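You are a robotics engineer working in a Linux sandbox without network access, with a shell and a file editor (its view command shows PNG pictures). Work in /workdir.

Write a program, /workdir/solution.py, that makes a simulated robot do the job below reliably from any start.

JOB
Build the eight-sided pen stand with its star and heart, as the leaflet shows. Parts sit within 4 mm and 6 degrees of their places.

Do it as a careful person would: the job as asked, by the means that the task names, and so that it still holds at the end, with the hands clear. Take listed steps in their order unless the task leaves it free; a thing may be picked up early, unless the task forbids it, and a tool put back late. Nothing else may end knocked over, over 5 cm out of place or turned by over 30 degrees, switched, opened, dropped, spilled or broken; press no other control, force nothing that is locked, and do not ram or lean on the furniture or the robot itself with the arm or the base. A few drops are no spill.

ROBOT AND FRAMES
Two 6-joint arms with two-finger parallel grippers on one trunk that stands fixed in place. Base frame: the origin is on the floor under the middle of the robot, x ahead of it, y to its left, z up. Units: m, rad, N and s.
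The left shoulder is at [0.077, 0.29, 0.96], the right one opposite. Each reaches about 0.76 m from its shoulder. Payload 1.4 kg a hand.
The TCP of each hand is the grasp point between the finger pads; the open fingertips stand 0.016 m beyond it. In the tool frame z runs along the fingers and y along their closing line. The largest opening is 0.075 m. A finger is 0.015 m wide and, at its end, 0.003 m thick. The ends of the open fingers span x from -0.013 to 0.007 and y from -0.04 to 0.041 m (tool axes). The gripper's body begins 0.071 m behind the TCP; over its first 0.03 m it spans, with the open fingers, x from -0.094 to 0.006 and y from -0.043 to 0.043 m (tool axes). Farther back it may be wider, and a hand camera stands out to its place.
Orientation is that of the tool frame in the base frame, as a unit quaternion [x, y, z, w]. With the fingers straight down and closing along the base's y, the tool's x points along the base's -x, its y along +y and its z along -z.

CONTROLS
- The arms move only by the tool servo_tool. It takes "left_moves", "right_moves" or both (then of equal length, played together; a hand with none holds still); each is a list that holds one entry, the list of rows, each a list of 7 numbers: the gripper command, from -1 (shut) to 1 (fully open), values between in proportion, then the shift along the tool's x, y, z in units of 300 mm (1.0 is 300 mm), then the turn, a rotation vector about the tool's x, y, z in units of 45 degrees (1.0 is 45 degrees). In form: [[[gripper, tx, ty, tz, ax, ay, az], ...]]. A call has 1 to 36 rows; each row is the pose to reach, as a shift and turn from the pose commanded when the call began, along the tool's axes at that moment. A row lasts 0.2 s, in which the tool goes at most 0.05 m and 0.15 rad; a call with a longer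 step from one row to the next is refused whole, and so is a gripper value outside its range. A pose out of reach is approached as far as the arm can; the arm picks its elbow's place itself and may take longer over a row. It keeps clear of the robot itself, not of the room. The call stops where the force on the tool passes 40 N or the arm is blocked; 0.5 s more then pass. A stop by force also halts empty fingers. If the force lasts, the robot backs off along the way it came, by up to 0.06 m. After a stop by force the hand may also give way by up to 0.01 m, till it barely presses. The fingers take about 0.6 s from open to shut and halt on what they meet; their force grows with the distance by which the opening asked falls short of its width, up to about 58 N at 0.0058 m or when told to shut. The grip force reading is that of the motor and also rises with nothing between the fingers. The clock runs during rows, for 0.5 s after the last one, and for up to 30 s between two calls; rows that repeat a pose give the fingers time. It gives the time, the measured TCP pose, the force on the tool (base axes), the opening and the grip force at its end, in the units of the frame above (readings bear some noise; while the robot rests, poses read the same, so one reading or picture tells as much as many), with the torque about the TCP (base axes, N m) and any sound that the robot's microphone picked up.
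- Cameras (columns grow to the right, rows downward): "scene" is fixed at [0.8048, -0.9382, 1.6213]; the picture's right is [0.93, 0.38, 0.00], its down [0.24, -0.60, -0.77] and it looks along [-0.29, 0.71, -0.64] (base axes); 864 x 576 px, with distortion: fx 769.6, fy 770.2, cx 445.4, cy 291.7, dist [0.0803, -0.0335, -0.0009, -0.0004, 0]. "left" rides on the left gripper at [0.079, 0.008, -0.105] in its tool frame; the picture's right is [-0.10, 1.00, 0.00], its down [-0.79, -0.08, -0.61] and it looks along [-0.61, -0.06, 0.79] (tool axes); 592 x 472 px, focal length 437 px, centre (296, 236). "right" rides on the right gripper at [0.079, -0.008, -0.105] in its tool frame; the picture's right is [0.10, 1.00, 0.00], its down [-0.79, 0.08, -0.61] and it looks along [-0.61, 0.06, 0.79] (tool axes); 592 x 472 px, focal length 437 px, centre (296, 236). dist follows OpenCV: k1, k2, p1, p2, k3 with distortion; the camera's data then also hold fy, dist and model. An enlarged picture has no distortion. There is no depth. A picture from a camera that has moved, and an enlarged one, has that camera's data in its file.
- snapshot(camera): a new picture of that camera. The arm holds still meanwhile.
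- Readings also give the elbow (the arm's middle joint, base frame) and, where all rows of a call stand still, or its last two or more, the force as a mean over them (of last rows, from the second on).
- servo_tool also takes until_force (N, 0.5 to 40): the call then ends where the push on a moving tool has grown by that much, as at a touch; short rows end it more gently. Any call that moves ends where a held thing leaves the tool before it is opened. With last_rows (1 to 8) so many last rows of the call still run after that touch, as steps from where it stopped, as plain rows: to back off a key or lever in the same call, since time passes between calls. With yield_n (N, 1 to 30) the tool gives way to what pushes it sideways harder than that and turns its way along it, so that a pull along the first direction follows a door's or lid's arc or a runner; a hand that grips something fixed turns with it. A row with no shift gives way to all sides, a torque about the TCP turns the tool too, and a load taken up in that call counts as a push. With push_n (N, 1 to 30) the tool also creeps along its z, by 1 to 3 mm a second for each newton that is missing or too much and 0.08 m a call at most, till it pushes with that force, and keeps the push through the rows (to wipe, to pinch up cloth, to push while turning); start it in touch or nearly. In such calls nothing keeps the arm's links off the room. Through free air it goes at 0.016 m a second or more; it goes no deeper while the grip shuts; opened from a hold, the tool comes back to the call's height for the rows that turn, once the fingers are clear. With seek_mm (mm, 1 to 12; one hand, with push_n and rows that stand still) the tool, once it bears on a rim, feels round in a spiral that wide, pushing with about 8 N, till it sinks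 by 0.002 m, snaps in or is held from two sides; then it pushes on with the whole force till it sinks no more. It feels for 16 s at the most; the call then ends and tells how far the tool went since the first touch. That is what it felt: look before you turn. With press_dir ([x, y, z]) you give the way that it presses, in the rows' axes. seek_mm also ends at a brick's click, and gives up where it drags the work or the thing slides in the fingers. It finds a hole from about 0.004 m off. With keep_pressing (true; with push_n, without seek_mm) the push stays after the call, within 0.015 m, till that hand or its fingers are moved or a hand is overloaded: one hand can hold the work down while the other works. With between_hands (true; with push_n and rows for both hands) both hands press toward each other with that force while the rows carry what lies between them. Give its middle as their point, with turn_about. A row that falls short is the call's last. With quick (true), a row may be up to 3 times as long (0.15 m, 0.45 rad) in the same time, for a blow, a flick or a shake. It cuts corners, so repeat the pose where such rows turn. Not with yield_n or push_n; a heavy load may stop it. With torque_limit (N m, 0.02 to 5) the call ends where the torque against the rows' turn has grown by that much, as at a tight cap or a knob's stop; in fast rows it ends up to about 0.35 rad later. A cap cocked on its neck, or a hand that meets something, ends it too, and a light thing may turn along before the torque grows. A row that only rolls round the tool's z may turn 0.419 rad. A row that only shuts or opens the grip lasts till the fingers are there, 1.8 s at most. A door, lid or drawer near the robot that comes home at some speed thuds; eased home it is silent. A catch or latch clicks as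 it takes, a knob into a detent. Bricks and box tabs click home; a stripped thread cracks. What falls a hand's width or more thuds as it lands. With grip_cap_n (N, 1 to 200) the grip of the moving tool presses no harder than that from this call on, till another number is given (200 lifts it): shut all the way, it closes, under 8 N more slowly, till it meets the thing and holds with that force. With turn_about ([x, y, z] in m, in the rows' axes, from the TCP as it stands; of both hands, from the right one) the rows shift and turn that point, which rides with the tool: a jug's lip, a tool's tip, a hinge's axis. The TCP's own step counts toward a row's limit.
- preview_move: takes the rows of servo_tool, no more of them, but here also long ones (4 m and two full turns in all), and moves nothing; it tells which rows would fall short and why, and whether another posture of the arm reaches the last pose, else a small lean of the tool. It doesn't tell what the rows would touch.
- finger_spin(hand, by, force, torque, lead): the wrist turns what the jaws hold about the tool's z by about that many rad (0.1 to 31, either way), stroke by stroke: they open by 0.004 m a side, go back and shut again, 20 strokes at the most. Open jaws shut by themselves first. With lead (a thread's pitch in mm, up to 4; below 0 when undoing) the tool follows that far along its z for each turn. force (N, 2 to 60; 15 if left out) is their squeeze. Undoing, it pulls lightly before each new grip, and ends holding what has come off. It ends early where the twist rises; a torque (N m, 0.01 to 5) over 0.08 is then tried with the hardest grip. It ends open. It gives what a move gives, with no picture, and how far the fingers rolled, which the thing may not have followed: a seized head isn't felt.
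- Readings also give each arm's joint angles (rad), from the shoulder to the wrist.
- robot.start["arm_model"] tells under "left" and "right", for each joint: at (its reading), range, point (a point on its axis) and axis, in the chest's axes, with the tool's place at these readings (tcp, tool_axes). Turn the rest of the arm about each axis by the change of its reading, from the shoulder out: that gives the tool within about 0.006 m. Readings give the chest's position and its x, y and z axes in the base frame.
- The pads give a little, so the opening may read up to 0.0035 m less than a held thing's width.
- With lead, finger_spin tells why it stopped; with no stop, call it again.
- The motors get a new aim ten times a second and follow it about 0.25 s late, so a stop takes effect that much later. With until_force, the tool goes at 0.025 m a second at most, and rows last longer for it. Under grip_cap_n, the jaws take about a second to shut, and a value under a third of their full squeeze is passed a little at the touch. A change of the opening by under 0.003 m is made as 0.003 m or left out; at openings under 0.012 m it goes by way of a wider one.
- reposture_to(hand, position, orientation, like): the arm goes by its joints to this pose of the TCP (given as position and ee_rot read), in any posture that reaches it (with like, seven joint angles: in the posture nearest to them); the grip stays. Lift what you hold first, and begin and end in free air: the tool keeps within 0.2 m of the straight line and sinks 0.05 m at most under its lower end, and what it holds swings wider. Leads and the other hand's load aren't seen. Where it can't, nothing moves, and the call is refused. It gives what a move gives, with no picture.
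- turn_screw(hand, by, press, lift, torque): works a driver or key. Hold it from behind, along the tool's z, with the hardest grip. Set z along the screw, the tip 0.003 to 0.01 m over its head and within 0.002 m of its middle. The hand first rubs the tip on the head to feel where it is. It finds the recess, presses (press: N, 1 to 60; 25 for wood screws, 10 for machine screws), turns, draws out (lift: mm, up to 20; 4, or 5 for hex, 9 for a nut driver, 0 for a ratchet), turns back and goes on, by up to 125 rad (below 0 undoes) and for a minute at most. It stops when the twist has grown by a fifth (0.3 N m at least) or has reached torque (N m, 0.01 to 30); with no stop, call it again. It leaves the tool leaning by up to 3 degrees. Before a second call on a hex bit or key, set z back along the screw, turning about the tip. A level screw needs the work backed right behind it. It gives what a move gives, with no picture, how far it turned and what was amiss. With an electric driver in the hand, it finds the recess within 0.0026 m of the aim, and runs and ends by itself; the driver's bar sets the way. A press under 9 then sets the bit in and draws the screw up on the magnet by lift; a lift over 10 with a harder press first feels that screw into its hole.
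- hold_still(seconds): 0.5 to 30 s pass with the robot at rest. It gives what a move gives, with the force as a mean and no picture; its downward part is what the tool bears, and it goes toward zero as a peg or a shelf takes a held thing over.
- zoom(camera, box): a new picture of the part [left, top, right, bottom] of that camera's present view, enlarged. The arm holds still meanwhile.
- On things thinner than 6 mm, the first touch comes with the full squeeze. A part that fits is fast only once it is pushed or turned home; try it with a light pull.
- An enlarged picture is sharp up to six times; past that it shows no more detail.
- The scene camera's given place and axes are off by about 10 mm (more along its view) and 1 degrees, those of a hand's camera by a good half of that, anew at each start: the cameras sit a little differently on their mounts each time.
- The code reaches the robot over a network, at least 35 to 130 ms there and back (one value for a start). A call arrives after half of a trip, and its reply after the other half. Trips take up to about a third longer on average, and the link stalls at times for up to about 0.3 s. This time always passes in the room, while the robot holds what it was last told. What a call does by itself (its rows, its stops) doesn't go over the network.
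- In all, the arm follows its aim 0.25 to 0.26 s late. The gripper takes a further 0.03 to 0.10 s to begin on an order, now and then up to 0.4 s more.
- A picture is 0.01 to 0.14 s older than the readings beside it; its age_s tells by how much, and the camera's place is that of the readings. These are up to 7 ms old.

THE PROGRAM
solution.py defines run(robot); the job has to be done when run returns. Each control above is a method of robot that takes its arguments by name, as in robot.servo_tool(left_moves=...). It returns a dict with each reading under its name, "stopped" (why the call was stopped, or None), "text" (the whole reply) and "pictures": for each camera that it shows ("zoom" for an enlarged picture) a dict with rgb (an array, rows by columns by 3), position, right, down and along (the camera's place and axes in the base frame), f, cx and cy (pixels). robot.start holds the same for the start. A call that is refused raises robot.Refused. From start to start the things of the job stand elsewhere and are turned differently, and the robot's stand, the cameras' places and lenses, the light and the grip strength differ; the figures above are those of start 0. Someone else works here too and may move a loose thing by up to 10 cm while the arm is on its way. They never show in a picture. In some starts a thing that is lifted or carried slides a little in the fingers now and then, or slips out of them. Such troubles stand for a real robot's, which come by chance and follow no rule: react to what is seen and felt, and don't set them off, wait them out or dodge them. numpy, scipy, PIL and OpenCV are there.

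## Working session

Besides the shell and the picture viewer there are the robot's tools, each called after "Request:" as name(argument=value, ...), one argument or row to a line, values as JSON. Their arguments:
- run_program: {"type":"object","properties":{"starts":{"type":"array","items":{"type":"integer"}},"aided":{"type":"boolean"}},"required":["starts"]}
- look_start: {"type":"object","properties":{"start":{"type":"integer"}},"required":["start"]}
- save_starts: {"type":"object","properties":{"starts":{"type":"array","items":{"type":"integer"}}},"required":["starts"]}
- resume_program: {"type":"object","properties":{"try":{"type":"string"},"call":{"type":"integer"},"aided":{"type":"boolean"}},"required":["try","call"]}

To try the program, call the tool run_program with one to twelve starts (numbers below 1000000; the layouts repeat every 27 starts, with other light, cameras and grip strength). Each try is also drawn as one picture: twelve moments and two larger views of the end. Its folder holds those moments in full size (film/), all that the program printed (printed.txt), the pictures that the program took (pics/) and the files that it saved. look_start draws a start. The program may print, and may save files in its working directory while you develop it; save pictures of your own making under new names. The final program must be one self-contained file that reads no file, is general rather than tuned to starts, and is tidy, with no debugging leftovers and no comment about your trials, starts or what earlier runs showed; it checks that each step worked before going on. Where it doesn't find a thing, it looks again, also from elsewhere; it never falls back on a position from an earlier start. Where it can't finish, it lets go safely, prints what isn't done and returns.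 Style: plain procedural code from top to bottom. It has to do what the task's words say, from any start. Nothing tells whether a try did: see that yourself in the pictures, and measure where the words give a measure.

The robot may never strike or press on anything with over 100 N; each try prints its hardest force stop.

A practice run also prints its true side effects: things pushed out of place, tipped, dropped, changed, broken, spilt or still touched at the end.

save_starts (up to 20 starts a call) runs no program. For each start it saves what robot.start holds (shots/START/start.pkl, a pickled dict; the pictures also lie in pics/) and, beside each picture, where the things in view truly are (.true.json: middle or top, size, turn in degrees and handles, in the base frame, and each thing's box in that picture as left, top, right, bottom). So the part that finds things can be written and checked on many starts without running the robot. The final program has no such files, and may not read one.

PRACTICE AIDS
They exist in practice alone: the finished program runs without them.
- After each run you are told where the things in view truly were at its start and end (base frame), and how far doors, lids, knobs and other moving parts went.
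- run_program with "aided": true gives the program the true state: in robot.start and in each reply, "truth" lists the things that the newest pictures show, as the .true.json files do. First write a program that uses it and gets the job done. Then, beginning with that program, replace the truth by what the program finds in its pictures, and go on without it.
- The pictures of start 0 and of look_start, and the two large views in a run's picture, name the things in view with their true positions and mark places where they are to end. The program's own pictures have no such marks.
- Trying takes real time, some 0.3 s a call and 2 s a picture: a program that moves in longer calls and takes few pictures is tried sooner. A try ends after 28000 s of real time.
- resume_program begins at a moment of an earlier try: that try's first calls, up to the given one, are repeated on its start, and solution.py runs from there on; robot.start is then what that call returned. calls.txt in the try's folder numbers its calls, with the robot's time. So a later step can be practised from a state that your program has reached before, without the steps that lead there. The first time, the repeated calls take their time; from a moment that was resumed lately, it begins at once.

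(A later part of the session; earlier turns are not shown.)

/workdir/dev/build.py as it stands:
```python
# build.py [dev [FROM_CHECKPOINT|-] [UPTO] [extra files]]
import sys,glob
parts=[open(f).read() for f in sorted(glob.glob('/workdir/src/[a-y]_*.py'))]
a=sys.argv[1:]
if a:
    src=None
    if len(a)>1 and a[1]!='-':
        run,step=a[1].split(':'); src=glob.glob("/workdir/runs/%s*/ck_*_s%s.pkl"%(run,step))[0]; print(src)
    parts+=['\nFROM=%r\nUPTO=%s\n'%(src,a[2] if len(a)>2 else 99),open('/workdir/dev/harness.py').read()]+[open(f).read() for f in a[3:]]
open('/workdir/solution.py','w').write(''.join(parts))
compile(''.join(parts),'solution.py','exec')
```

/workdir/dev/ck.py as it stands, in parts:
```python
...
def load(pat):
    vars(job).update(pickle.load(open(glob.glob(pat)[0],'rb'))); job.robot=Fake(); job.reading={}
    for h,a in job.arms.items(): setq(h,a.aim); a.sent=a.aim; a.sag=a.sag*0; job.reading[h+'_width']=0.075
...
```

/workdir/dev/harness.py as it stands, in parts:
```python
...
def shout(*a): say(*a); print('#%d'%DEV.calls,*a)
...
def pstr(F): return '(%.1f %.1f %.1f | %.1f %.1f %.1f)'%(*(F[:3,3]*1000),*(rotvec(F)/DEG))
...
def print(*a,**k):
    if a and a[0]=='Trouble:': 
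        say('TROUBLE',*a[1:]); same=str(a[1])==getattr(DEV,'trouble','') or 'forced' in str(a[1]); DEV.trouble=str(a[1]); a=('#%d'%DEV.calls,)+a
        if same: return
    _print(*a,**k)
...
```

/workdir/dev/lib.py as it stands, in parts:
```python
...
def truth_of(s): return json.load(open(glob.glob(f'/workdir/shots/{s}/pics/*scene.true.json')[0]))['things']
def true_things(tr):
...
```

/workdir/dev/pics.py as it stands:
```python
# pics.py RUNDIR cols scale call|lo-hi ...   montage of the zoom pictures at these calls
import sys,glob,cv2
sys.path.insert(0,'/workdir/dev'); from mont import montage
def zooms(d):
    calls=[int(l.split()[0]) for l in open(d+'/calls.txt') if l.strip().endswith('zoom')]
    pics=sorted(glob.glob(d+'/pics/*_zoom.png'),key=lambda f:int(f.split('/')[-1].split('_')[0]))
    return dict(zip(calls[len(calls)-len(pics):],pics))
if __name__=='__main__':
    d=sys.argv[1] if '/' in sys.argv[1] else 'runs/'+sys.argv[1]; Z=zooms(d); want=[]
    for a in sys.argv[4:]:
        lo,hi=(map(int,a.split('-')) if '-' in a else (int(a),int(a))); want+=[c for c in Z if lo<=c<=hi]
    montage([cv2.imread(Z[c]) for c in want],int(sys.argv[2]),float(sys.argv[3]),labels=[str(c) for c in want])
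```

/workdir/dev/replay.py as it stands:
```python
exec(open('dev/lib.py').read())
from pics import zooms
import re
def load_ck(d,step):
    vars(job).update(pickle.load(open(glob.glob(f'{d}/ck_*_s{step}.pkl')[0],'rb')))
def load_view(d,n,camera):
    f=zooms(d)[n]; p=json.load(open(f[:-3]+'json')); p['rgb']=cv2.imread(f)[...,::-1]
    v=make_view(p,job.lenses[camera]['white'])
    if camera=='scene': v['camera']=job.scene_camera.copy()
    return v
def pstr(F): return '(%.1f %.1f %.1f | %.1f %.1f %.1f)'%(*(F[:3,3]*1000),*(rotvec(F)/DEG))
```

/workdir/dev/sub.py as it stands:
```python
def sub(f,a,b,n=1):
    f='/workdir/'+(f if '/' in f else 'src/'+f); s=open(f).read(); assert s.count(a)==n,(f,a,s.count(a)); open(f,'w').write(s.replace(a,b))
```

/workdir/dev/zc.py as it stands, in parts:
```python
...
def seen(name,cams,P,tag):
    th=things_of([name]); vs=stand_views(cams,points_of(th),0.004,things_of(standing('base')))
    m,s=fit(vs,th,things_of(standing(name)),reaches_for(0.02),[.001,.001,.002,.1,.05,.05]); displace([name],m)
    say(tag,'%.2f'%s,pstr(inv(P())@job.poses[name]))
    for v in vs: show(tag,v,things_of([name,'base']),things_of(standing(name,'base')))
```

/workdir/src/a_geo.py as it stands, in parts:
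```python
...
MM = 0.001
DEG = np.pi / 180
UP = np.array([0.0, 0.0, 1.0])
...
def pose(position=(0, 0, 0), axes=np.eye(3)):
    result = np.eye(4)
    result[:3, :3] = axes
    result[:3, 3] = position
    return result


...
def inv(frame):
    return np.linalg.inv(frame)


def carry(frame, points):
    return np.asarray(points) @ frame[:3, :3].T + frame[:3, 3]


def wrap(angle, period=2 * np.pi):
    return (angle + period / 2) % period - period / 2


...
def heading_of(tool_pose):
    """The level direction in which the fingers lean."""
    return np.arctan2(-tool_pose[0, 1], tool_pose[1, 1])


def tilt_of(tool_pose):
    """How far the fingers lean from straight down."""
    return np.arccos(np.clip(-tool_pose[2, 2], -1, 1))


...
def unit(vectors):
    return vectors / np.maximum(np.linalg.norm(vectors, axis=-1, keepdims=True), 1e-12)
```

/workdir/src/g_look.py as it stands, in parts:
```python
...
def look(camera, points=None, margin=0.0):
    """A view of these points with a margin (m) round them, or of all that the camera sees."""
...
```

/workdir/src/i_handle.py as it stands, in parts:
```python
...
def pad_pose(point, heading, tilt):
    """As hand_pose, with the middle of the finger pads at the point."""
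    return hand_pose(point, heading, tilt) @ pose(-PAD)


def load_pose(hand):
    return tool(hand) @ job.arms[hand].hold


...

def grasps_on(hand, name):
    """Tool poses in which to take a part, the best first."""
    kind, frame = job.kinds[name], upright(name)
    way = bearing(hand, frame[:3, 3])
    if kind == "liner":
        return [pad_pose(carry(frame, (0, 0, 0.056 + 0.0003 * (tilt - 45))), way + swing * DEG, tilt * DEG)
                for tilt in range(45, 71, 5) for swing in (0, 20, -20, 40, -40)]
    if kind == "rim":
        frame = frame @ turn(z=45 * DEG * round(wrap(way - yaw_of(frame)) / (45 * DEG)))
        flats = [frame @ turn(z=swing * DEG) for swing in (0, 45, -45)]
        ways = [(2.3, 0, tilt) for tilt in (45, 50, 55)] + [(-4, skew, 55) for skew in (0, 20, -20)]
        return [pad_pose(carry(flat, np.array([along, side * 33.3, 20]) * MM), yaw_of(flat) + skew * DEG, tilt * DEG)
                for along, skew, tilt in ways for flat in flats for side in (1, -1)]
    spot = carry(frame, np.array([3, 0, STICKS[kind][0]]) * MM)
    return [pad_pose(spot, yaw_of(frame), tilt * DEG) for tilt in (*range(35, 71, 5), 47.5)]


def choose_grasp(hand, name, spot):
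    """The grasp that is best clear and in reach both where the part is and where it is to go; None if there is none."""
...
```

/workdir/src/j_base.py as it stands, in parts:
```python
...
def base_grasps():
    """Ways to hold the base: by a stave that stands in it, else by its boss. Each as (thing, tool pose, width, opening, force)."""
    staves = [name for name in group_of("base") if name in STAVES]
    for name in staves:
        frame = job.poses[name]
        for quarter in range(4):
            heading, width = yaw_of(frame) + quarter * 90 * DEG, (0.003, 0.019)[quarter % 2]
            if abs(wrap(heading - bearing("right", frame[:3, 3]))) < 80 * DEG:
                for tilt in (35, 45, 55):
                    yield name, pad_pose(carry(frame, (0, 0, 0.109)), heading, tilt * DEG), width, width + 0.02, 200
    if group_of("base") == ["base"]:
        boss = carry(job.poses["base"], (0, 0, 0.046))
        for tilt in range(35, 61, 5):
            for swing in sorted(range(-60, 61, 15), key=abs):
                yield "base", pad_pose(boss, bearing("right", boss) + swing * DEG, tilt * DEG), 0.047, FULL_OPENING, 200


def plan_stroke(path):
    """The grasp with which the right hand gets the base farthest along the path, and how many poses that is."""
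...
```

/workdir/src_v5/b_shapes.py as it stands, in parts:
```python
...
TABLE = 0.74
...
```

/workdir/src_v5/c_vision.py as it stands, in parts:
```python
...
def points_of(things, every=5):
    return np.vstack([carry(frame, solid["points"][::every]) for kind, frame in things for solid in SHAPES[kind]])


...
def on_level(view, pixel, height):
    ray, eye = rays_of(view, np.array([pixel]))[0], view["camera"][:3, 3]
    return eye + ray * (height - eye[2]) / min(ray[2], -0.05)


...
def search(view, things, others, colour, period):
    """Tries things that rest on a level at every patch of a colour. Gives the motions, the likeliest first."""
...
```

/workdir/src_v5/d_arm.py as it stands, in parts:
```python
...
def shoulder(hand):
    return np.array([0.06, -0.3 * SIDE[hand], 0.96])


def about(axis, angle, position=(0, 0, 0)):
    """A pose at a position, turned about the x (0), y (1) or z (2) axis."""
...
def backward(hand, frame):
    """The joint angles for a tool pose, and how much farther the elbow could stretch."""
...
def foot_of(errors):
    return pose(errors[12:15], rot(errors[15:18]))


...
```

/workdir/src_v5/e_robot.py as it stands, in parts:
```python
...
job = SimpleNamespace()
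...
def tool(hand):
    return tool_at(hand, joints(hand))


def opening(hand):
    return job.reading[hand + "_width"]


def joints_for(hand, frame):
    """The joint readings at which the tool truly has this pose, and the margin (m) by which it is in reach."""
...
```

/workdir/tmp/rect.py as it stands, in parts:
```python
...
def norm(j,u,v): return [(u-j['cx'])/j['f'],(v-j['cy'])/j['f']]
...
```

Request:
run_program(
  starts=[348,349,350,351,352,353,354,355,356,357,358,359],
)

```text
start 348: the program ran to its end; ended at 807 s after 508 calls; force stops 0; side effects: none; picture: runs/076_start348/film.png
truly, at the start (base frame, m): pen stand base middle [0.546, -0.04, 0.76], turned 47.0 degrees; card liner middle [0.723, -0.162, 0.776], turned -112.0 degrees; eight-sided rim middle [0.566, -0.19, 0.749], turned -59.0 degrees; card star middle [0.481, 0.169, 0.814], turned -44.0 degrees; card heart middle [0.523, 0.126, 0.784], turned -44.0 degrees; plain stave middle [0.351, 0.032, 0.803], turned -44.0 degrees; green stave middle [0.383, 0.065, 0.803], turned -44.0 degrees; plain stave middle [0.422, 0.027, 0.803], turned -44.0 degrees; green stave middle [0.39, -0.006, 0.803], turned -44.0 degrees; plain stave middle [0.454, 0.06, 0.803], turned -44.0 degrees; green stave middle [0.415, 0.098, 0.803], turned -44.0 degrees; plain stave middle [0.448, 0.131, 0.803], turned -44.0 degrees; green stave middle [0.486, 0.093, 0.803], turned -44.0 degrees; stave holder middle [0.433, 0.077, 0.75], turned -44.0 degrees; pen stand leaflet middle [0.736, 0.138, 0.873], turned -45.0 degrees
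truly, at the end (base frame, m): pen stand base middle [0.523, -0.04, 0.76], turned 15.0 degrees; card liner middle [0.548, -0.034, 0.806], turned -132.0 degrees; eight-sided rim middle [0.549, -0.034, 0.866], turned -75.0 degrees; card star middle [0.467, -0.03, 0.822], turned 14.0 degrees; card heart middle [0.479, -0.076, 0.792], turned 14.0 degrees; plain stave middle [0.556, -0.064, 0.811], turned -165.0 degrees; green stave middle [0.564, -0.008, 0.811], turned -30.0 degrees; plain stave middle [0.577, -0.026, 0.811], turned -75.0 degrees; green stave middle [0.575, -0.049, 0.811], turned -120.0 degrees; plain stave middle [0.519, -0.041, 0.811], turned -75.0 degrees; green stave middle [0.533, -0.06, 0.811], turned -30.0 degrees; plain stave middle [0.541, -0.004, 0.811], turned -166.0 degrees; green stave middle [0.522, -0.018, 0.811], turned -120.0 degrees; stave holder middle [0.43, 0.079, 0.75], turned -44.0 degrees
Trouble: the base is not where it was
The pen stand is built.

start 349: the program ran to its end; ended at 1001 s after 621 calls; force stops 0; side effects: none; picture: runs/076_start349/film.png
truly, at the start (base frame, m): pen stand base middle [0.666, -0.037, 0.76], turned -48.0 degrees; card liner middle [0.501, -0.133, 0.776], turned -165.0 degrees; eight-sided rim middle [0.624, -0.206, 0.749], turned 3.0 degrees; card star middle [0.452, 0.189, 0.814], turned -31.0 degrees; card heart middle [0.502, 0.157, 0.784], turned -31.0 degrees; plain stave middle [0.358, 0.025, 0.803], turned -31.0 degrees; green stave middle [0.382, 0.065, 0.803], turned -31.0 degrees; plain stave middle [0.428, 0.037, 0.803], turned -31.0 degrees; green stave middle [0.405, -0.002, 0.803], turned -31.0 degrees; plain stave middle [0.452, 0.077,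 0.803], turned -31.0 degrees; green stave middle [0.405, 0.104, 0.803], turned -31.0 degrees; plain stave middle [0.428, 0.144, 0.803], turned -31.0 degrees; green stave middle [0.475, 0.117, 0.803], turned -31.0 degrees; stave holder middle [0.427, 0.088, 0.75], turned -31.0 degrees
truly, at the end (base frame, m): pen stand base middle [0.523, -0.027, 0.76], turned 18.0 degrees; card liner middle [0.548, -0.019, 0.806], turned 164.0 degrees; eight-sided rim middle [0.548, -0.019, 0.866], turned 19.0 degrees; card star middle [0.465, -0.019, 0.822], turned 18.0 degrees; card heart middle [0.481, -0.065, 0.792], turned 17.0 degrees; plain stave middle [0.557, -0.049, 0.811], turned -162.0 degrees; green stave middle [0.562, 0.008, 0.811], turned -27.0 degrees; plain stave middle [0.577, -0.009, 0.811], turned -72.0 degrees; green stave middle [0.576, -0.033, 0.811], turned -117.0 degrees; plain stave middle [0.519, -0.028, 0.811], turned -73.0 degrees; green stave middle [0.533, -0.047, 0.811], turned -27.0 degrees; plain stave middle [0.538, 0.01, 0.811], turned -162.0 degrees; green stave middle [0.521, -0.005, 0.811], turned -118.0 degrees; stave holder middle [0.426, 0.092, 0.75], turned -31.0 degrees
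The pen stand is built.

start 350: the program ran to its end; ended at 996 s after 623 calls; force stops 0; side effects: none; picture: runs/076_start350/film.png
truly, at the start (base frame, m): pen stand base middle [0.617, -0.052, 0.76], turned -48.0 degrees; card liner middle [0.62, -0.341, 0.776], turned 90.0 degrees; eight-sided rim middle [0.493, -0.133, 0.749], turned -75.0 degrees; card star middle [0.489, 0.114, 0.814], turned -40.0 degrees; card heart middle [0.534, 0.073, 0.784], turned -40.0 degrees; plain stave middle [0.37, -0.033, 0.803], turned -40.0 degrees; green stave middle [0.399, 0.003, 0.803], turned -40.0 degrees; plain stave middle [0.441, -0.032, 0.803], turned -40.0 degrees; green stave middle [0.411, -0.067, 0.803], turned -40.0 degrees; plain stave middle [0.47, 0.003, 0.803], turned -40.0 degrees; green stave middle [0.429, 0.038, 0.803], turned -40.0 degrees; plain stave middle [0.459, 0.073, 0.803], turned -40.0 degrees; green stave middle [0.5, 0.038, 0.803], turned -40.0 degrees; stave holder middle [0.448, 0.018, 0.75], turned -40.0 degrees; pen stand leaflet middle [0.733, 0.106, 0.873], turned -44.0 degrees
truly, at the end (base frame, m): pen stand base middle [0.529, -0.115, 0.76], turned 8.0 degrees; card liner middle [0.555, -0.112, 0.806], turned 86.0 degrees; eight-sided rim middle [0.555, -0.111, 0.866], turned -82.0 degrees; card star middle [0.474, -0.098, 0.822], turned 8.0 degrees; card heart middle [0.481, -0.146, 0.792], turned 7.0 degrees; plain stave middle [0.559, -0.142, 0.811], turned -172.0 degrees; green stave middle [0.574, -0.088, 0.811], turned -37.0 degrees; plain stave middle [0.585, -0.108, 0.811], turned -82.0 degrees; green stave middle [0.579, -0.13, 0.811], turned -127.0 degrees; plain stave middle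 [0.524, -0.116, 0.811], turned -82.0 degrees; green stave middle [0.536, -0.136, 0.811], turned -37.0 degrees; plain stave middle [0.551, -0.081, 0.811], turned -172.0 degrees; green stave middle [0.529, -0.092, 0.811], turned -127.0 degrees; stave holder middle [0.446, 0.02, 0.75], turned -40.0 degrees
Trouble: the rim is not where it was
The pen stand is built.

start 351: the program ran to its end; ended at 898 s after 553 calls; force stops 0; side effects: none; picture: runs/076_start351/film.png
truly, at the start (base frame, m): pen stand base middle [0.555, -0.056, 0.76], turned -142.0 degrees; card liner middle [0.673, -0.108, 0.776], turned -8.0 degrees; eight-sided rim middle [0.658, -0.268, 0.749], turned 27.0 degrees; card star middle [0.468, 0.087, 0.814], turned -58.0 degrees; card heart middle [0.498, 0.035, 0.784], turned -58.0 degrees; plain stave middle [0.309, -0.017, 0.803], turned -58.0 degrees; green stave middle [0.348, 0.008, 0.803], turned -58.0 degrees; plain stave middle [0.377, -0.038, 0.803], turned -58.0 degrees; green stave middle [0.338, -0.062, 0.803], turned -58.0 degrees; plain stave middle [0.416, -0.013, 0.803], turned -58.0 degrees; green stave middle [0.387, 0.033, 0.803], turned -58.0 degrees; plain stave middle [0.426, 0.057, 0.803], turned -58.0 degrees; green stave middle [0.455, 0.011, 0.803], turned -58.0 degrees; stave holder middle [0.399, 0.008, 0.75], turned -58.0 degrees; pen stand leaflet middle [0.712, 0.113, 0.873], turned -43.0 degrees
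truly, at the end (base frame, m): pen stand base middle [0.489, -0.105, 0.76], turned 7.0 degrees; card liner middle [0.515, -0.101, 0.806], turned -136.0 degrees; eight-sided rim middle [0.515, -0.101, 0.866], turned 52.0 degrees; card star middle [0.435, -0.084, 0.822], turned 7.0 degrees; card heart middle [0.441, -0.135, 0.792], turned 7.0 degrees; plain stave middle [0.545, -0.098, 0.811], turned -82.0 degrees; green stave middle [0.535, -0.077, 0.811], turned -37.0 degrees; plain stave middle [0.519, -0.131, 0.811], turned -173.0 degrees; green stave middle [0.54, -0.121, 0.811], turned -127.0 degrees; plain stave middle [0.511, -0.07, 0.811], turned -173.0 degrees; green stave middle [0.496, -0.126, 0.811], turned -38.0 degrees; plain stave middle [0.485, -0.105, 0.811], turned -82.0 degrees; green stave middle [0.491, -0.082, 0.811], turned -128.0 degrees; stave holder middle [0.398, 0.01, 0.75], turned -58.0 degrees; pen stand leaflet middle [0.712, 0.113, 0.873], turned -43.0 degrees
Trouble: the rim is not where it was
The pen stand is built.

start 352: the program ran to its end; ended at 870 s after 527 calls; force stops 0; side effects: none; picture: runs/076_start352/film.png
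truly, at the start (base frame, m): pen stand base middle [0.602, 0.042, 0.76], turned 148.0 degrees; card liner middle [0.475, -0.044, 0.776], turned 60.0 degrees; eight-sided rim middle [0.642, -0.255, 0.749], turned 18.0 degrees; card star middle [0.462, 0.165, 0.814], turned -45.0 degrees; card heart middle [0.503, 0.121, 0.784], turned -45.0 degrees; plain stave middle [0.33, 0.029, 0.803], turned -45.0 degrees; green stave middle [0.363, 0.062, 0.803], turned -45.0 degrees; plain stave middle [0.401, 0.024, 0.803], turned -45.0 degrees; green stave middle [0.368, -0.009, 0.803], turned -45.0 degrees; plain stave middle [0.433, 0.056, 0.803], turned -45.0 degrees; green stave middle [0.395, 0.094, 0.803], turned -45.0 degrees; plain stave middle [0.428, 0.127, 0.803], turned -45.0 degrees; green stave middle [0.466, 0.089, 0.803], turned -45.0 degrees; stave holder middle [0.412, 0.073, 0.75], turned -45.0 degrees; pen stand leaflet middle [0.711, 0.202, 0.873], turned -45.0 degrees
truly, at the end (base frame, m): pen stand base middle [0.513, -0.028, 0.76], turned 15.0 degrees; card liner middle [0.538, -0.021, 0.806], turned -64.0 degrees; eight-sided rim middle [0.539, -0.02, 0.866], turned 15.0 degrees; card star middle [0.457, -0.018, 0.822], turned 15.0 degrees; card heart middle [0.47, -0.065, 0.792], turned 15.0 degrees; plain stave middle [0.568, -0.013, 0.811], turned -75.0 degrees; green stave middle [0.554, 0.006, 0.811], turned -30.0 degrees; plain stave middle [0.547, -0.051, 0.811], turned -164.0 degrees; green stave middle [0.565, -0.035, 0.811], turned -119.0 degrees; plain stave middle [0.53, 0.009, 0.811], turned -165.0 degrees; green stave middle [0.523, -0.048, 0.811], turned -30.0 degrees; plain stave middle [0.509, -0.029, 0.811], turned -75.0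 degrees; green stave middle [0.512, -0.006, 0.811], turned -120.0 degrees; stave holder middle [0.411, 0.074, 0.75], turned -45.0 degrees
The pen stand is built.

start 353: the program ran to its end; ended at 925 s after 585 calls; force stops 0; side effects: none; picture: runs/076_start353/film.png
truly, at the start (base frame, m): pen stand base middle [0.595, -0.016, 0.76], turned 151.0 degrees; card liner middle [0.517, -0.155, 0.776], turned 156.0 degrees; eight-sided rim middle [0.701, -0.173, 0.749], turned -37.0 degrees; card star middle [0.447, 0.199, 0.814], turned -34.0 degrees; card heart middle [0.496, 0.164, 0.784], turned -34.0 degrees; plain stave middle [0.344, 0.041, 0.803], turned -34.0 degrees; green stave middle [0.369, 0.079, 0.803], turned -34.0 degrees; plain stave middle [0.414, 0.048, 0.803], turned -34.0 degrees; green stave middle [0.388, 0.01, 0.803], turned -34.0 degrees; plain stave middle [0.44, 0.087, 0.803], turned -34.0 degrees; green stave middle [0.395, 0.117, 0.803], turned -34.0 degrees; plain stave middle [0.421, 0.155, 0.803], turned -34.0 degrees; green stave middle [0.466, 0.125, 0.803], turned -34.0 degrees; stave holder middle [0.416, 0.1, 0.75], turned -34.0 degrees
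truly, at the end (base frame, m): pen stand base middle [0.511, -0.02, 0.76], turned 13.0 degrees; card liner middle [0.537, -0.014, 0.806], turned 43.0 degrees; eight-sided rim middle [0.537, -0.014, 0.866], turned -32.0 degrees; card star middle [0.454, -0.006, 0.822], turned 13.0 degrees; card heart middle [0.466, -0.056, 0.792], turned 13.0 degrees; plain stave middle [0.567, -0.007, 0.811], turned -76.0 degrees; green stave middle [0.553, 0.012, 0.811], turned -31.0 degrees; plain stave middle [0.544, -0.045, 0.811], turned -167.0 degrees; green stave middle [0.563, -0.031, 0.811], turned -121.0 degrees; plain stave middle [0.529, 0.016, 0.811], turned -166.0 degrees; green stave middle [0.52, -0.041, 0.811], turned -31.0 degrees; plain stave middle [0.507, -0.021, 0.811], turned -76.0 degrees; green stave middle [0.51, 0.002, 0.811], turned -122.0 degrees; stave holder middle [0.415, 0.1, 0.75], turned -34.0 degrees; pen stand leaflet middle [0.707, 0.18, 0.873], turned -51.0 degrees
The pen stand is built.

start 354: the program ran to its end; ended at 910 s after 592 calls; force stops 0; side effects: none; picture: runs/076_start354/film.png
truly, at the start (base frame, m): pen stand base middle [0.534, -0.014, 0.76], turned 27.0 degrees; card liner middle [0.685, -0.081, 0.776], turned 29.0 degrees; eight-sided rim middle [0.618, -0.198, 0.749], turned 109.0 degrees; card star middle [0.459, 0.18, 0.814], turned -44.0 degrees; card heart middle [0.501, 0.137, 0.784], turned -44.0 degrees; plain stave middle [0.33, 0.042, 0.803], turned -44.0 degrees; green stave middle [0.362, 0.075, 0.803], turned -44.0 degrees; plain stave middle [0.401, 0.038, 0.803], turned -44.0 degrees; green stave middle [0.369, 0.005, 0.803], turned -44.0 degrees; plain stave middle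 [0.432, 0.071, 0.803], turned -44.0 degrees; green stave middle [0.394, 0.109, 0.803], turned -44.0 degrees; plain stave middle [0.426, 0.142, 0.803], turned -44.0 degrees; green stave middle [0.464, 0.104, 0.803], turned -44.0 degrees; stave holder middle [0.411, 0.088, 0.75], turned -44.0 degrees; pen stand leaflet middle [0.739, 0.132, 0.873], turned -49.0 degrees
truly, at the end (base frame, m): pen stand base middle [0.5, -0.026, 0.76], turned 14.0 degrees; card liner middle [0.524, -0.02, 0.806], turned 3.0 degrees; eight-sided rim middle [0.524, -0.019, 0.866], turned 104.0 degrees; card star middle [0.443, -0.016, 0.822], turned 14.0 degrees; card heart middle [0.455, -0.062, 0.792], turned 14.0 degrees; plain stave middle [0.533, -0.05, 0.811], turned -166.0 degrees; green stave middle [0.54, 0.006, 0.811], turned -31.0 degrees; plain stave middle [0.554, -0.013, 0.811], turned -76.0 degrees; green stave middle [0.551, -0.036, 0.811], turned -121.0 degrees; plain stave middle [0.494, -0.028, 0.811], turned -76.0 degrees; green stave middle [0.509, -0.047, 0.811], turned -31.0 degrees; plain stave middle [0.517, 0.01, 0.811], turned -166.0 degrees; green stave middle [0.499, -0.004, 0.811], turned -121.0 degrees; stave holder middle [0.41, 0.089, 0.75], turned -44.0 degrees
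The pen stand is built.

start 355: the program ran to its end; ended at 934 s after 532 calls; force stops 0; side effects: none; picture: runs/076_start355/film.png
truly, at the start (base frame, m): pen stand base middle [0.642, -0.039, 0.76], turned -132.0 degrees; card liner middle [0.778, -0.102, 0.776], turned -32.0 degrees; eight-sided rim middle [0.672, -0.201, 0.749], turned -4.0 degrees; card star middle [0.539, 0.214, 0.814], turned -45.0 degrees; card heart middle [0.58, 0.171, 0.784], turned -45.0 degrees; plain stave middle [0.408, 0.077, 0.803], turned -45.0 degrees; green stave middle [0.44, 0.11, 0.803], turned -45.0 degrees; plain stave middle [0.479, 0.072, 0.803], turned -45.0 degrees; green stave middle [0.447, 0.04, 0.803], turned -45.0 degrees; plain stave middle [0.511, 0.105, 0.803], turned -45.0 degrees; green stave middle [0.473, 0.143, 0.803], turned -45.0 degrees; plain stave middle [0.505, 0.176, 0.803], turned -45.0 degrees; green stave middle [0.543, 0.138, 0.803], turned -45.0 degrees; stave holder middle [0.49, 0.122, 0.75], turned -45.0 degrees
truly, at the end (base frame, m): pen stand base middle [0.55, -0.019, 0.76], turned 18.0 degrees; card liner middle [0.574, -0.011, 0.806], turned -153.0 degrees; eight-sided rim middle [0.575, -0.009, 0.866], turned 19.0 degrees; card star middle [0.494, -0.012, 0.822], turned 18.0 degrees; card heart middle [0.509, -0.058, 0.792], turned 18.0 degrees; plain stave middle [0.603, -0.001, 0.811], turned -72.0 degrees; green stave middle [0.589, 0.016, 0.811], turned -27.0 degrees; plain stave middle [0.585, -0.04, 0.811], turned -161.0 degrees; green stave middle [0.603, -0.025, 0.811], turned -117.0 degrees; plain stave middle [0.565, 0.02, 0.811], turned -162.0 degrees; green stave middle [0.561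, -0.039, 0.811], turned -27.0 degrees; plain stave middle [0.545, -0.021, 0.811], turned -72.0 degrees; green stave middle [0.546, 0.004, 0.811], turned -117.0 degrees; stave holder middle [0.488, 0.124, 0.75], turned -45.0 degrees
The pen stand is built.

start 356: the program ran to its end; ended at 912 s after 551 calls; force stops 0; side effects: none; picture: runs/076_start356/film.png
truly, at the start (base frame, m): pen stand base middle [0.626, -0.047, 0.76], turned -36.0 degrees; card liner middle [0.659, -0.221, 0.776], turned 112.0 degrees; eight-sided rim middle [0.532, -0.141, 0.749], turned -144.0 degrees; card star middle [0.505, 0.106, 0.814], turned -46.0 degrees; card heart middle [0.546, 0.062, 0.784], turned -46.0 degrees; plain stave middle [0.372, -0.028, 0.803], turned -46.0 degrees; green stave middle [0.405, 0.004, 0.803], turned -46.0 degrees; plain stave middle [0.443, -0.034, 0.803], turned -46.0 degrees; green stave middle [0.41, -0.066, 0.803], turned -46.0 degrees; plain stave middle [0.476, -0.002, 0.803], turned -46.0 degrees; green stave middle [0.438, 0.037, 0.803], turned -46.0 degrees; plain stave middle [0.471, 0.069, 0.803], turned -46.0 degrees; green stave middle [0.509, 0.03, 0.803], turned -46.0 degrees; stave holder middle [0.455, 0.015, 0.75], turned -46.0 degrees
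truly, at the end (base frame, m): pen stand base middle [0.509, -0.124, 0.76], turned 5.0 degrees; card liner middle [0.535, -0.121, 0.806], turned 84.0 degrees; eight-sided rim middle [0.535, -0.122, 0.866], turned 142.0 degrees; card star middle [0.454, -0.105, 0.823], turned 5.0 degrees; card heart middle [0.459, -0.153, 0.792], turned 5.0 degrees; plain stave middle [0.537, -0.152, 0.811], turned -174.0 degrees; green stave middle [0.555, -0.098, 0.811], turned -40.0 degrees; plain stave middle [0.566, -0.12, 0.811], turned -85.0 degrees; green stave middle [0.557, -0.142, 0.811], turned -130.0 degrees; plain stave middle [0.503, -0.125, 0.811], turned -85.0 degrees; green stave middle [0.515, -0.146, 0.811], turned -40.0 degrees; plain stave middle [0.532, -0.091, 0.811], turned -175.0 degrees; green stave middle [0.51, -0.102, 0.811], turned -129.0 degrees; stave holder middle [0.452, 0.02, 0.75], turned -46.0 degrees
Trouble: the rim is not where it was
The pen stand is built.

start 357: the program ran to its end; ended at 907 s after 577 calls; force stops 0; side effects: none; picture: runs/076_start357/film.png
truly, at the start (base frame, m): pen stand base middle [0.562, -0.216, 0.76], turned 131.0 degrees; card liner middle [0.61, -0.093, 0.776], turned -158.0 degrees; eight-sided rim middle [0.743, -0.221, 0.749], turned 50.0 degrees; card star middle [0.515, 0.139, 0.814], turned -47.0 degrees; card heart middle [0.555, 0.094, 0.784], turned -47.0 degrees; plain stave middle [0.38, 0.007, 0.803], turned -47.0 degrees; green stave middle [0.413, 0.038, 0.803], turned -47.0 degrees; plain stave middle [0.45, -0.001, 0.803], turned -47.0 degrees; green stave middle [0.417, -0.033, 0.803], turned -47.0 degrees; plain stave middle [0.484, 0.031, 0.803],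 turned -47.0 degrees; green stave middle [0.447, 0.07, 0.803], turned -47.0 degrees; plain stave middle [0.48, 0.101, 0.803], turned -47.0 degrees; green stave middle [0.517, 0.062, 0.803], turned -47.0 degrees; stave holder middle [0.463, 0.048, 0.75], turned -47.0 degrees
truly, at the end (base frame, m): pen stand base middle [0.521, -0.09, 0.76], turned 7.0 degrees; card liner middle [0.546, -0.086, 0.806], turned 86.0 degrees; eight-sided rim middle [0.547, -0.086, 0.866], turned 52.0 degrees; card star middle [0.466, -0.073, 0.822], turned 7.0 degrees; card heart middle [0.472, -0.12, 0.792], turned 6.0 degrees; plain stave middle [0.577, -0.083, 0.811], turned -83.0 degrees; green stave middle [0.566, -0.062, 0.811], turned -38.0 degrees; plain stave middle [0.55, -0.117, 0.811], turned -173.0 degrees; green stave middle [0.57, -0.105, 0.811], turned -128.0 degrees; plain stave middle [0.543, -0.056, 0.811], turned -173.0 degrees; green stave middle [0.527, -0.112, 0.811], turned -38.0 degrees; plain stave middle [0.515, -0.091, 0.811], turned -83.0 degrees; green stave middle [0.521, -0.068, 0.811], turned -128.0 degrees; stave holder middle [0.46, 0.051, 0.75], turned -47.0 degrees
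Trouble: the liner is not where it was
The pen stand is built.

start 358: the program ran to its end; ended at 837 s after 508 calls; force stops 0; side effects: none; picture: runs/076_start358/film.png
truly, at the start (base frame, m): pen stand base middle [0.517, -0.011, 0.76], turned -145.0 degrees; card liner middle [0.762, -0.132, 0.776], turned 11.0 degrees; eight-sided rim middle [0.626, -0.208, 0.749], turned 92.0 degrees; card star middle [0.456, 0.212, 0.814], turned -40.0 degrees; card heart middle [0.501, 0.173, 0.784], turned -40.0 degrees; plain stave middle [0.338, 0.065, 0.803], turned -40.0 degrees; green stave middle [0.367, 0.1, 0.803], turned -40.0 degrees; plain stave middle [0.408, 0.066, 0.803], turned -40.0 degrees; green stave middle [0.379, 0.03, 0.803], turned -40.0 degrees; plain stave middle [0.438, 0.101, 0.803], turned -40.0 degrees; green stave middle [0.396, 0.136, 0.803], turned -40.0 degrees; plain stave middle [0.425, 0.171, 0.803], turned -40.0 degrees; green stave middle [0.467, 0.137, 0.803], turned -40.0 degrees; stave holder middle [0.415, 0.116, 0.75], turned -40.0 degrees; pen stand leaflet middle [0.727, 0.164, 0.873], turned -48.0 degrees
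truly, at the end (base frame, m): pen stand base middle [0.495, -0.014, 0.76], turned 15.0 degrees; card liner middle [0.52, -0.008, 0.806], turned -84.0 degrees; eight-sided rim middle [0.521, -0.008, 0.866], turned 105.0 degrees; card star middle [0.439, -0.005, 0.822], turned 15.0 degrees; card heart middle [0.452, -0.051, 0.792], turned 15.0 degrees; plain stave middle [0.549, 0.001, 0.811], turned -74.0 degrees; green stave middle [0.536, 0.019, 0.811], turned -29.0 degrees; plain stave middle [0.529, -0.038, 0.811], turned -164.0 degrees; green stave middle [0.548, -0.023, 0.811], turned -119.0 degrees; plain stave middle [0.512, 0.022, 0.811], turned -165.0 degrees; green stave middle [0.505, -0.035, 0.811], turned -29.0 degrees; plain stave middle [0.49, -0.016, 0.811], turned -74.0 degrees; green stave middle [0.494, 0.008, 0.811], turned -119.0 degrees; stave holder middle [0.414, 0.117, 0.75], turned -40.0 degrees
The pen stand is built.

start 359: the program ran to its end; ended at 179 s after 89 calls; force stops 0; side effects: none; picture: runs/076_start359/film.png
truly, at the start (base frame, m): pen stand base middle [0.579, -0.061, 0.76], turned 48.0 degrees; card liner middle [0.737, -0.282, 0.776], turned -29.0 degrees; eight-sided rim middle [0.697, -0.127, 0.749], turned -52.0 degrees; card star middle [0.455, 0.109, 0.814], turned -44.0 degrees; card heart middle [0.497, 0.067, 0.784], turned -44.0 degrees; plain stave middle [0.326, -0.029, 0.803], turned -44.0 degrees; green stave middle [0.358, 0.004, 0.803], turned -44.0 degrees; plain stave middle [0.397, -0.033, 0.803], turned -44.0 degrees; green stave middle [0.365, -0.067, 0.803], turned -44.0 degrees; plain stave middle [0.429, 0.0, 0.803], turned -44.0 degrees; green stave middle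 [0.39, 0.037, 0.803], turned -44.0 degrees; plain stave middle [0.422, 0.07, 0.803], turned -44.0 degrees; green stave middle [0.461, 0.033, 0.803], turned -44.0 degrees; stave holder middle [0.408, 0.017, 0.75], turned -44.0 degrees
truly, at the end (base frame, m): pen stand base middle [0.489, -0.096, 0.76], turned 44.0 degrees; card liner middle [0.81, -0.245, 0.776], turned -29.0 degrees; eight-sided rim middle [0.697, -0.127, 0.749], turned -52.0 degrees; card star middle [0.455, 0.109, 0.814], turned -44.0 degrees; card heart middle [0.497, 0.067, 0.784], turned -44.0 degrees; plain stave middle [0.326, -0.029, 0.803], turned -44.0 degrees; green stave middle [0.358, 0.004, 0.803], turned -44.0 degrees; plain stave middle [0.397, -0.033, 0.803], turned -44.0 degrees; green stave middle [0.365, -0.067, 0.803], turned -44.0 degrees; plain stave middle [0.429, 0.0, 0.803], turned -44.0 degrees; green stave middle [0.39, 0.037, 0.803], turned -44.0 degrees; plain stave middle [0.422, 0.07, 0.803], turned -44.0 degrees; green stave middle [0.461, 0.033, 0.803], turned -44.0 degrees; stave holder middle [0.408, 0.017, 0.75], turned -44.0 degrees
Trouble: the liner is not where it was
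Trouble: there is no place in reach for the liner
Trouble: there is no place in reach for the liner
Trouble: there is no place in reach for the liner
Trouble: there is no place in reach for the liner
Trouble: there is no place in reach for the liner
Trouble: there is no place in reach for the liner
Trouble: there is no place in reach for the liner
Not done: put on the liner; set stave 1; set stave 2; set stave 3; set stave 4; set stave 5; set stave 6; set stave 7; set stave 8; put on the rim; set the star; set the heart; make sure that the star still stands straight
```

```bash
cd /workdir && cat > tmp/moved.py <<'E'
exec(open('dev/replay.py').read())
np.set_printoptions(precision=0,suppress=True,linewidth=200)
rows=[]; seen=set()
for d in sorted(glob.glob('runs/0[2-7]*_start*')):
    if not os.path.exists(d+'/log.txt') or not glob.glob(d+'/ck_*_s1.pkl'): continue
    s=int(d.split('start')[1])
    lines=open(d+'/log.txt').read().split('\n'); flag=None
    for l in lines:
        m=re.search(r'TROUBLE the (\w+) is not where it was',l)
        if m and flag is None and m.group(1) in('liner','rim','base','holder'): flag=m.group(1)
        m=re.match(r'#(\d+)\s+refit (\w+) True',l)
        if flag and m and m.group(2)==flag:
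            try:
                load_ck(d,1); v=load_view(d,int(m.group(1)),'scene')
            except Exception as e: break
            p=on_level(v,v['size']/2,TABLE+dict(liner=.036,rim=.009,base=.015,holder=.03)[flag]); a=job.arms['right']
            sh=shoulder('right')+a.errors[12:15]; p0=job.poses[flag][:3,3]
            if flag=='base': p0=carry(job.poses[flag],(-0.026,0,0))
            if (s,flag) not in seen: rows.append((flag,np.hypot(*(p-sh)[:2])*1000,np.hypot(*(p0-sh)[:2])*1000,np.hypot(*(p-p0)[:2])*1000,s,p[:2]*1000)); seen.add((s,flag))
            break
for r in sorted(rows,key=lambda r:(r[0],r[1])): print('%s now %.0f was %.0f moved %.0f start %d'%r[:5],r[5])
E
sed -i '1a import os' tmp/moved.py; python3 tmp/moved.py
cat > tmp/x5.py <<'E'
exec(open('dev/replay.py').read())
np.set_printoptions(precision=1,suppress=True)
for d in ('043_start143','040_start143','045_start170'):
    if not glob.glob('runs/'+d): continue
    load_ck('runs/'+d,1); a=job.arms['right']; T=dict(true_things(truth_of(8)))
    off=job.poses['liner'][:3,3]-T['liner'][:3,3]; job.poses['liner']=pose(np.array([.81,-.245,.74])+off)
    g=grasps_on('right','liner')[25]; sh=shoulder('right')+a.errors[12:15]
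    print(d,off/MM,a.errors[12:15]/MM,np.hypot(*(job.poses['liner'][:3,3]-sh)[:2]),backward('right',inv(foot_of(a.errors))@g)[1]/MM,joints_for('right',g)[1]/MM)
E
python3 tmp/x5.py
```

```text
base now 468 was 617 moved 169 start 140 [ 518. -189.]
base now 482 was 665 moved 183 start 52 [ 500. -117.]
base now 514 was 659 moved 152 start 96 [ 555. -164.]
base now 524 was 613 moved 93 start 56 [523. -37.]
base now 525 was 579 moved 55 start 143 [531. -93.]
base now 537 was 578 moved 61 start 43 [532. -83.]
base now 545 was 626 moved 82 start 37 [502. -16.]
base now 568 was 505 moved 74 start 141 [ 610. -152.]
base now 606 was 537 moved 72 start 51 [608. -34.]
base now 629 was 617 moved 65 start 269 [ 669. -119.]
base now 682 was 658 moved 86 start 76 [687. -80.]
holder now 527 was 502 moved 36 start 82 [420.  92.]
liner now 430 was 434 moved 32 start 17 [410. -67.]
liner now 459 was 470 moved 81 start 172 [452. -58.]
liner now 537 was 479 moved 100 start 95 [ 601. -185.]
liner now 625 was 513 moved 180 start 414 [ 661. -160.]
liner now 629 was 583 moved 91 start 168 [582.  -2.]
liner now 632 was 693 moved 62 start 153 [ 675. -210.]
liner now 667 was 435 moved 267 start 152 [ 710. -173.]
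liner now 678 was 607 moved 77 start 19 [ 741. -293.]
rim now 459 was 469 moved 71 start 242 [ 508. -197.]
rim now 510 was 511 moved 60 start 15 [534. -72.]
rim now 637 was 572 moved 66 start 55 [ 701. -248.]
040_start143 [-2.6  3.2 -0. ] [-10.2  -3.   -3.2] 0.7600318490553294 -8.353816967189953 -10.0
045_start170 [11.   2.8 -0. ] [ 1.3  0.4 -1.4] 0.761910816828128 -9.387011391995491 -10.0
```

```bash
cd /workdir && cat > tmp/limits.py <<'E'
exec(open('dev/replay.py').read())
np.set_printoptions(precision=0,suppress=True,linewidth=200)
load_ck('runs/045_start170',1); st=pickle.load(open('shots/8/start.pkl','rb')); job.reading=st
for a in job.arms.values(): a.errors[12:]=0
sh=shoulder('right'); way=np.array([np.cos(0.1),np.sin(0.1),0])
keep=dict(job.poses); spot=pose((0.55,-0.2,TABLE))
def at(D,yaw): return about(2,0.1+yaw*DEG,(*(sh+way*D)[:2],TABLE))
for name,yaws in (('liner',[0]),('rim',[0,11,22])):
    for yaw in yaws:
        job.poses={name:None,'holder':keep['holder']}; job.stands_in={}
        for D in np.arange(0.68,0.8,0.003):
            job.poses[name]=at(D,yaw)
            g=choose_grasp('right',name,spot)
            if g is None: break
            last=g
        print(name,yaw,'limit %.3f'%D,tilt_of(last)/DEG,wrap(heading_of(last)-0.1)/DEG)
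for D in np.arange(0.68,0.8,0.003):
    job.poses={'base':at(D,0),'holder':keep['holder']}
    if plan_stroke([at(D-x,0) for x in np.arange(0,0.05,0.008)])[0] is None: break
print('base',D)
# where the parts lie, from the first joint
rows=[]
for s in list(range(20))+[344,345,346,401,402,403,404]:
    T=dict(true_things(truth_of(s)))
    for f in sorted(glob.glob('runs/0[3-6]*/ck_*_s1.pkl'),reverse=True):
        if int(f.split('/')[1].split('start')[1])%27==s%27:
            ck=pickle.load(open(f,'rb')); break
    S=sh+ck['arms']['right'].errors[12:15]
    rows.append([np.hypot(*(ck['poses'][n][:3,3]-S)[:2]) for n in ('liner','rim','base')])
R=np.array(rows); print(np.sort(R,0).T*1000)
rng=np.random.default_rng(0); r=rng.uniform(.05,.1,4000); a=rng.uniform(0,6.283,4000)
for k,n in enumerate(('liner','rim','base')):
    D=np.hypot(R[:,k,None]+r*np.cos(a),r*np.sin(a)); print(n,['%.2f:%.1f%%'%(t,100*(D>t).mean()) for t in (.70,.71,.72,.73,.745,.76,.77,.78,.8)])
E
python3 tmp/limits.py
```

```text
liner 0 limit 0.749 70.0 0.0
rim 0 limit 0.722 55.00000000000001 -25.00000000000002
rim 11 limit 0.728 55.000000000000014 -13.999999999999995
rim 22 limit 0.725 55.00000000000001 -3.000000000000017
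base 0.7250000000000001
[[410. 435. 470. 476. 476. 479. 482. 487. 513. 518. 569. 583. 590. 600. 606. 610. 627. 660. 663. 668. 682. 687. 693. 712. 713. 735. 745.]
 [470. 488. 495. 499. 501. 509. 537. 541. 550. 563. 564. 569. 571. 575. 579. 581. 606. 609. 614. 621. 634. 658. 661. 667. 670. 681. 717.]
 [420. 490. 496. 505. 513. 532. 542. 562. 574. 581. 581. 589. 592. 599. 602. 604. 604. 605. 609. 618. 625. 630. 631. 632. 674. 674. 698.]]
liner ['0.70:19.1%', '0.71:17.0%', '0.72:14.7%', '0.73:12.5%', '0.74:9.3%', '0.76:6.5%', '0.77:4.9%', '0.78:3.5%', '0.80:1.5%']
rim ['0.70:10.1%', '0.71:8.3%', '0.72:6.5%', '0.73:4.8%', '0.74:2.9%', '0.76:1.5%', '0.77:1.0%', '0.78:0.6%', '0.80:0.2%']
base ['0.70:6.8%', '0.71:5.3%', '0.72:4.0%', '0.73:3.0%', '0.74:1.9%', '0.76:0.9%', '0.77:0.4%', '0.78:0.2%', '0.80:0.0%']
```

```bash
cd /workdir && python3 - <<'E'
exec(open('dev/sub.py').read())
sub('i_handle.py','''def grasps_on(hand, name):
''','''def short_of(point, farthest, most):
    """The point at which the right hand takes a round thing: its middle, or up to most (m) short of that if it is too far off."""
    outward = (point - shoulder("right") - job.arms["right"].errors[12:15]) * (1, 1, 0)
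    return point - unit(outward) * np.clip(np.linalg.norm(outward) - farthest, 0, most)


def grasps_on(hand, name):
''')
sub('i_handle.py','''        return [pad_pose(carry(frame, (0, 0, 0.056 + 0.0003 * (tilt - 45))), way + swing * DEG, tilt * DEG)
''','''        foot = short_of(frame[:3, 3], 0.746, 0.022)
        return [pad_pose(foot + (0.056 + 0.0003 * (tilt - 45)) * UP, way + swing * DEG, tilt * DEG)
''')
sub('j_base.py','''        boss = carry(job.poses["base"], (0, 0, 0.046))
''','''        boss = short_of(carry(job.poses["base"], (0, 0, 0.046)), 0.72, 0.016)
''')
E
python3 tmp/limits.py | head -5; python3 dev/build.py dev - 3
```

```text
liner 0 limit 0.770 70.0 0.0
rim 0 limit 0.722 55.00000000000001 -25.00000000000002
rim 11 limit 0.728 55.000000000000014 -13.999999999999995
rim 22 limit 0.725 55.00000000000001 -3.000000000000017
base 0.7400000000000001
```

Request:
run_program(
  starts=[359],
)

```text
start 359: the program ran to its end; ended at 142 s after 84 calls; force stops 0; side effects: none; picture: runs/077_start359/film.png
truly, at the start (base frame, m): pen stand base middle [0.579, -0.061, 0.76], turned 48.0 degrees; card liner middle [0.737, -0.282, 0.776], turned -29.0 degrees; eight-sided rim middle [0.697, -0.127, 0.749], turned -52.0 degrees; card star middle [0.455, 0.109, 0.814], turned -44.0 degrees; card heart middle [0.497, 0.067, 0.784], turned -44.0 degrees; plain stave middle [0.326, -0.029, 0.803], turned -44.0 degrees; green stave middle [0.358, 0.004, 0.803], turned -44.0 degrees; plain stave middle [0.397, -0.033, 0.803], turned -44.0 degrees; green stave middle [0.365, -0.067, 0.803], turned -44.0 degrees; plain stave middle [0.429, 0.0, 0.803], turned -44.0 degrees; green stave middle [0.39, 0.037, 0.803], turned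 -44.0 degrees; plain stave middle [0.422, 0.07, 0.803], turned -44.0 degrees; green stave middle [0.461, 0.033, 0.803], turned -44.0 degrees; stave holder middle [0.408, 0.017, 0.75], turned -44.0 degrees
truly, at the end (base frame, m): pen stand base middle [0.489, -0.098, 0.76], turned 43.0 degrees; card liner middle [0.509, -0.079, 0.806], turned -4.0 degrees; eight-sided rim middle [0.697, -0.127, 0.749], turned -52.0 degrees; card star middle [0.455, 0.109, 0.814], turned -44.0 degrees; card heart middle [0.497, 0.067, 0.784], turned -44.0 degrees; plain stave middle [0.326, -0.029, 0.803], turned -44.0 degrees; green stave middle [0.358, 0.004, 0.803], turned -44.0 degrees; plain stave middle [0.397, -0.033, 0.803], turned -44.0 degrees; green stave middle [0.365, -0.067, 0.803], turned -44.0 degrees; plain stave middle [0.429, 0.0, 0.803], turned -44.0 degrees; green stave middle [0.39, 0.037, 0.803], turned -44.0 degrees; plain stave middle [0.422, 0.07, 0.803], turned -44.0 degrees; green stave middle [0.461, 0.033, 0.803], turned -44.0 degrees; stave holder middle [0.408, 0.017, 0.75], turned -44.0 degrees
#84 FINAL 
#84 end 126s
```

```bash
cd /workdir && sed -n '22,70p' runs/077_start359/log.txt | cut -c1-170; cat runs/076_start359/calls.txt | sed -n '40,70p' | tr '\n' ';'
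```

```text
#37   refit base True 0.90 (0.0 -0.1 -0.0 | -0.0 0.0 0.0)
#38   refit liner True 1.00 (0.0 -0.0 -0.0 | 0.0 -0.0 -0.0)
#39   refit base True 0.90 (-0.0 0.0 -0.0 | -0.0 0.0 0.0)
#40   refit liner True 1.00 (0.1 -0.1 -0.0 | 0.0 0.0 -7.0)
#41   refit rim True 0.98 (-0.0 -0.0 -0.0 | -0.0 0.0 0.0)
#41 SLIDE base 15
#45   refit base True 0.93 (0.0 0.0 -0.0 | -0.0 0.0 -0.0)
#47   pinch base  tilt 35 off 0 width 0.0474 (1.0 -0.7 1.9 | -0.1 -0.1 0.3)
#50   slid (0.0 0.0 0.0 | 0.0 0.0 0.0)
#52   refit base True 0.94 (0.2 -4.3 -0.0 | -0.0 0.0 -6.4)
#52 ===== 2 put on the liner 83s
#53   refit liner True 1.00 (-0.2 0.1 -0.0 | 0.0 -0.0 -1.8)
#54   refit base True 0.94 (0.0 0.0 -0.0 | -0.0 0.0 0.0)
#55   refit liner True 1.00 (-0.0 0.0 -0.0 | 0.0 -0.0 -0.1)
#56   refit liner True 1.00 (-0.0 -0.0 -0.0 | 0.0 -0.0 -0.2)
#60   refit liner False 0.76 (0.0 0.0 0.0 | -0.0 -0.0 0.0)
#64   pinch liner  tilt 55 off 0 width 0.0554 (3.8 1.1 1.4 | -0.1 -0.0 -0.2)
#68   measure  [90.9 87.7 95.2] change (-0.5 -1.6 0.3 | -0.4 -0.2 0.1) err None at (-1.7 -1.2 40.3 | -0.2 0.1 0.6)
#72   measure  [91.4 86.9 97.6] change (0.1 1.7 0.4 | 0.0 -0.1 0.0) err None at (-0.8 1.7 20.6 | -0.2 0.2 -0.1)
#72     offset [-0.8  1.7 20.6] F [-0.5  0.  -0.2]
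#73     offset [-0.9 -0.5  4.5] F [0.8 1.9 1.9]
#73     offset [-0.9 -0.5  4.5] F [0.8 1.9 1.9]
#76   measure  [92.  86.8 96.7] change (-0.6 0.3 0.7 | -0.1 0.3 0.0) err None at (0.7 0.3 0.5 | -0.0 0.0 0.0)
#76     offset [0.7 0.3 0.5] F [-0.2 -0.4  2.9]
#78   measure  [91.5 89.2 98. ] change (0.0 0.0 0.0 | -0.0 0.0 0.0) err None at (0.7 0.3 0.5 | -0.1 0.0 0.0)
#78     offset [0.7 0.3 0.5] F [-0.2 -0.4  2.9]
#82   confirm liner [90.6 89.  96.3] (0.8 0.2 0.4 | -0.0 -0.1 0.8) err None
#83 REGROUP
#84 FINAL 
#84 end 126s
40 68.4 s zoom;41 68.5 s zoom;42 70.7 s servo_tool;43 76.0 s servo_tool;44 80.9 s servo_tool;45 81.0 s zoom;46 83.0 s servo_tool;47 85.0 s servo_tool;48 88.7 s servo_tool;49 90.3 s servo_tool;50 92.8 s servo_tool;51 97.2 s servo_tool;52 97.3 s zoom;53 97.4 s zoom;54 97.5 s zoom;55 97.7 s zoom;56 98.0 s zoom;57 99.5 s servo_tool;58 104.0 s servo_tool;59 109.3 s servo_tool;60 114.1 s servo_tool;61 114.2 s zoom;62 114.3 s zoom;63 114.3 s zoom;64 114.4 s zoom;65 117.0 s servo_tool;66 121.6 s servo_tool;67 121.7 s zoom;68 121.8 s zoom;69 122.0 s zoom;70 122.1 s zoom;
```

```bash
cd /workdir && cat > tmp/exp_short.py <<'E'

_so=short_of; FORCED=dict(liner=0,base=0)
def short_of(point,farthest,most):
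    kind='liner' if most>0.02 else 'base'
    return _so(point,0 if not FORCED[kind] else farthest,most)
_go=grasps_on
def grasps_on(hand,name):
    G=_go(hand,name)
    return G[25:26] if name=='liner' and not FORCED['liner'] else G
_bg=base_grasps
def base_grasps():
    return [c for c in _bg() if FORCED['base'] or abs(tilt_of(c[1])/DEG-60)<1]
_pi=pinch
def pinch(hand,name,grasp,*a):
    _pi(hand,name,grasp,*a)
    if name in FORCED and not FORCED[name]: FORCED[name]=1; shout('SHORT',name,opening(hand),pstr(inv(grasp)@tool(hand)))
_lg=let_go
def let_go(hand,width,place):
    if job.arms[hand].load=='liner': look('scene',points_of([('liner',load_pose(hand))]),0.04)
    _lg(hand,width,place)
E
python3 dev/build.py dev - 3 tmp/exp_short.py
```

```text
(no output)
```

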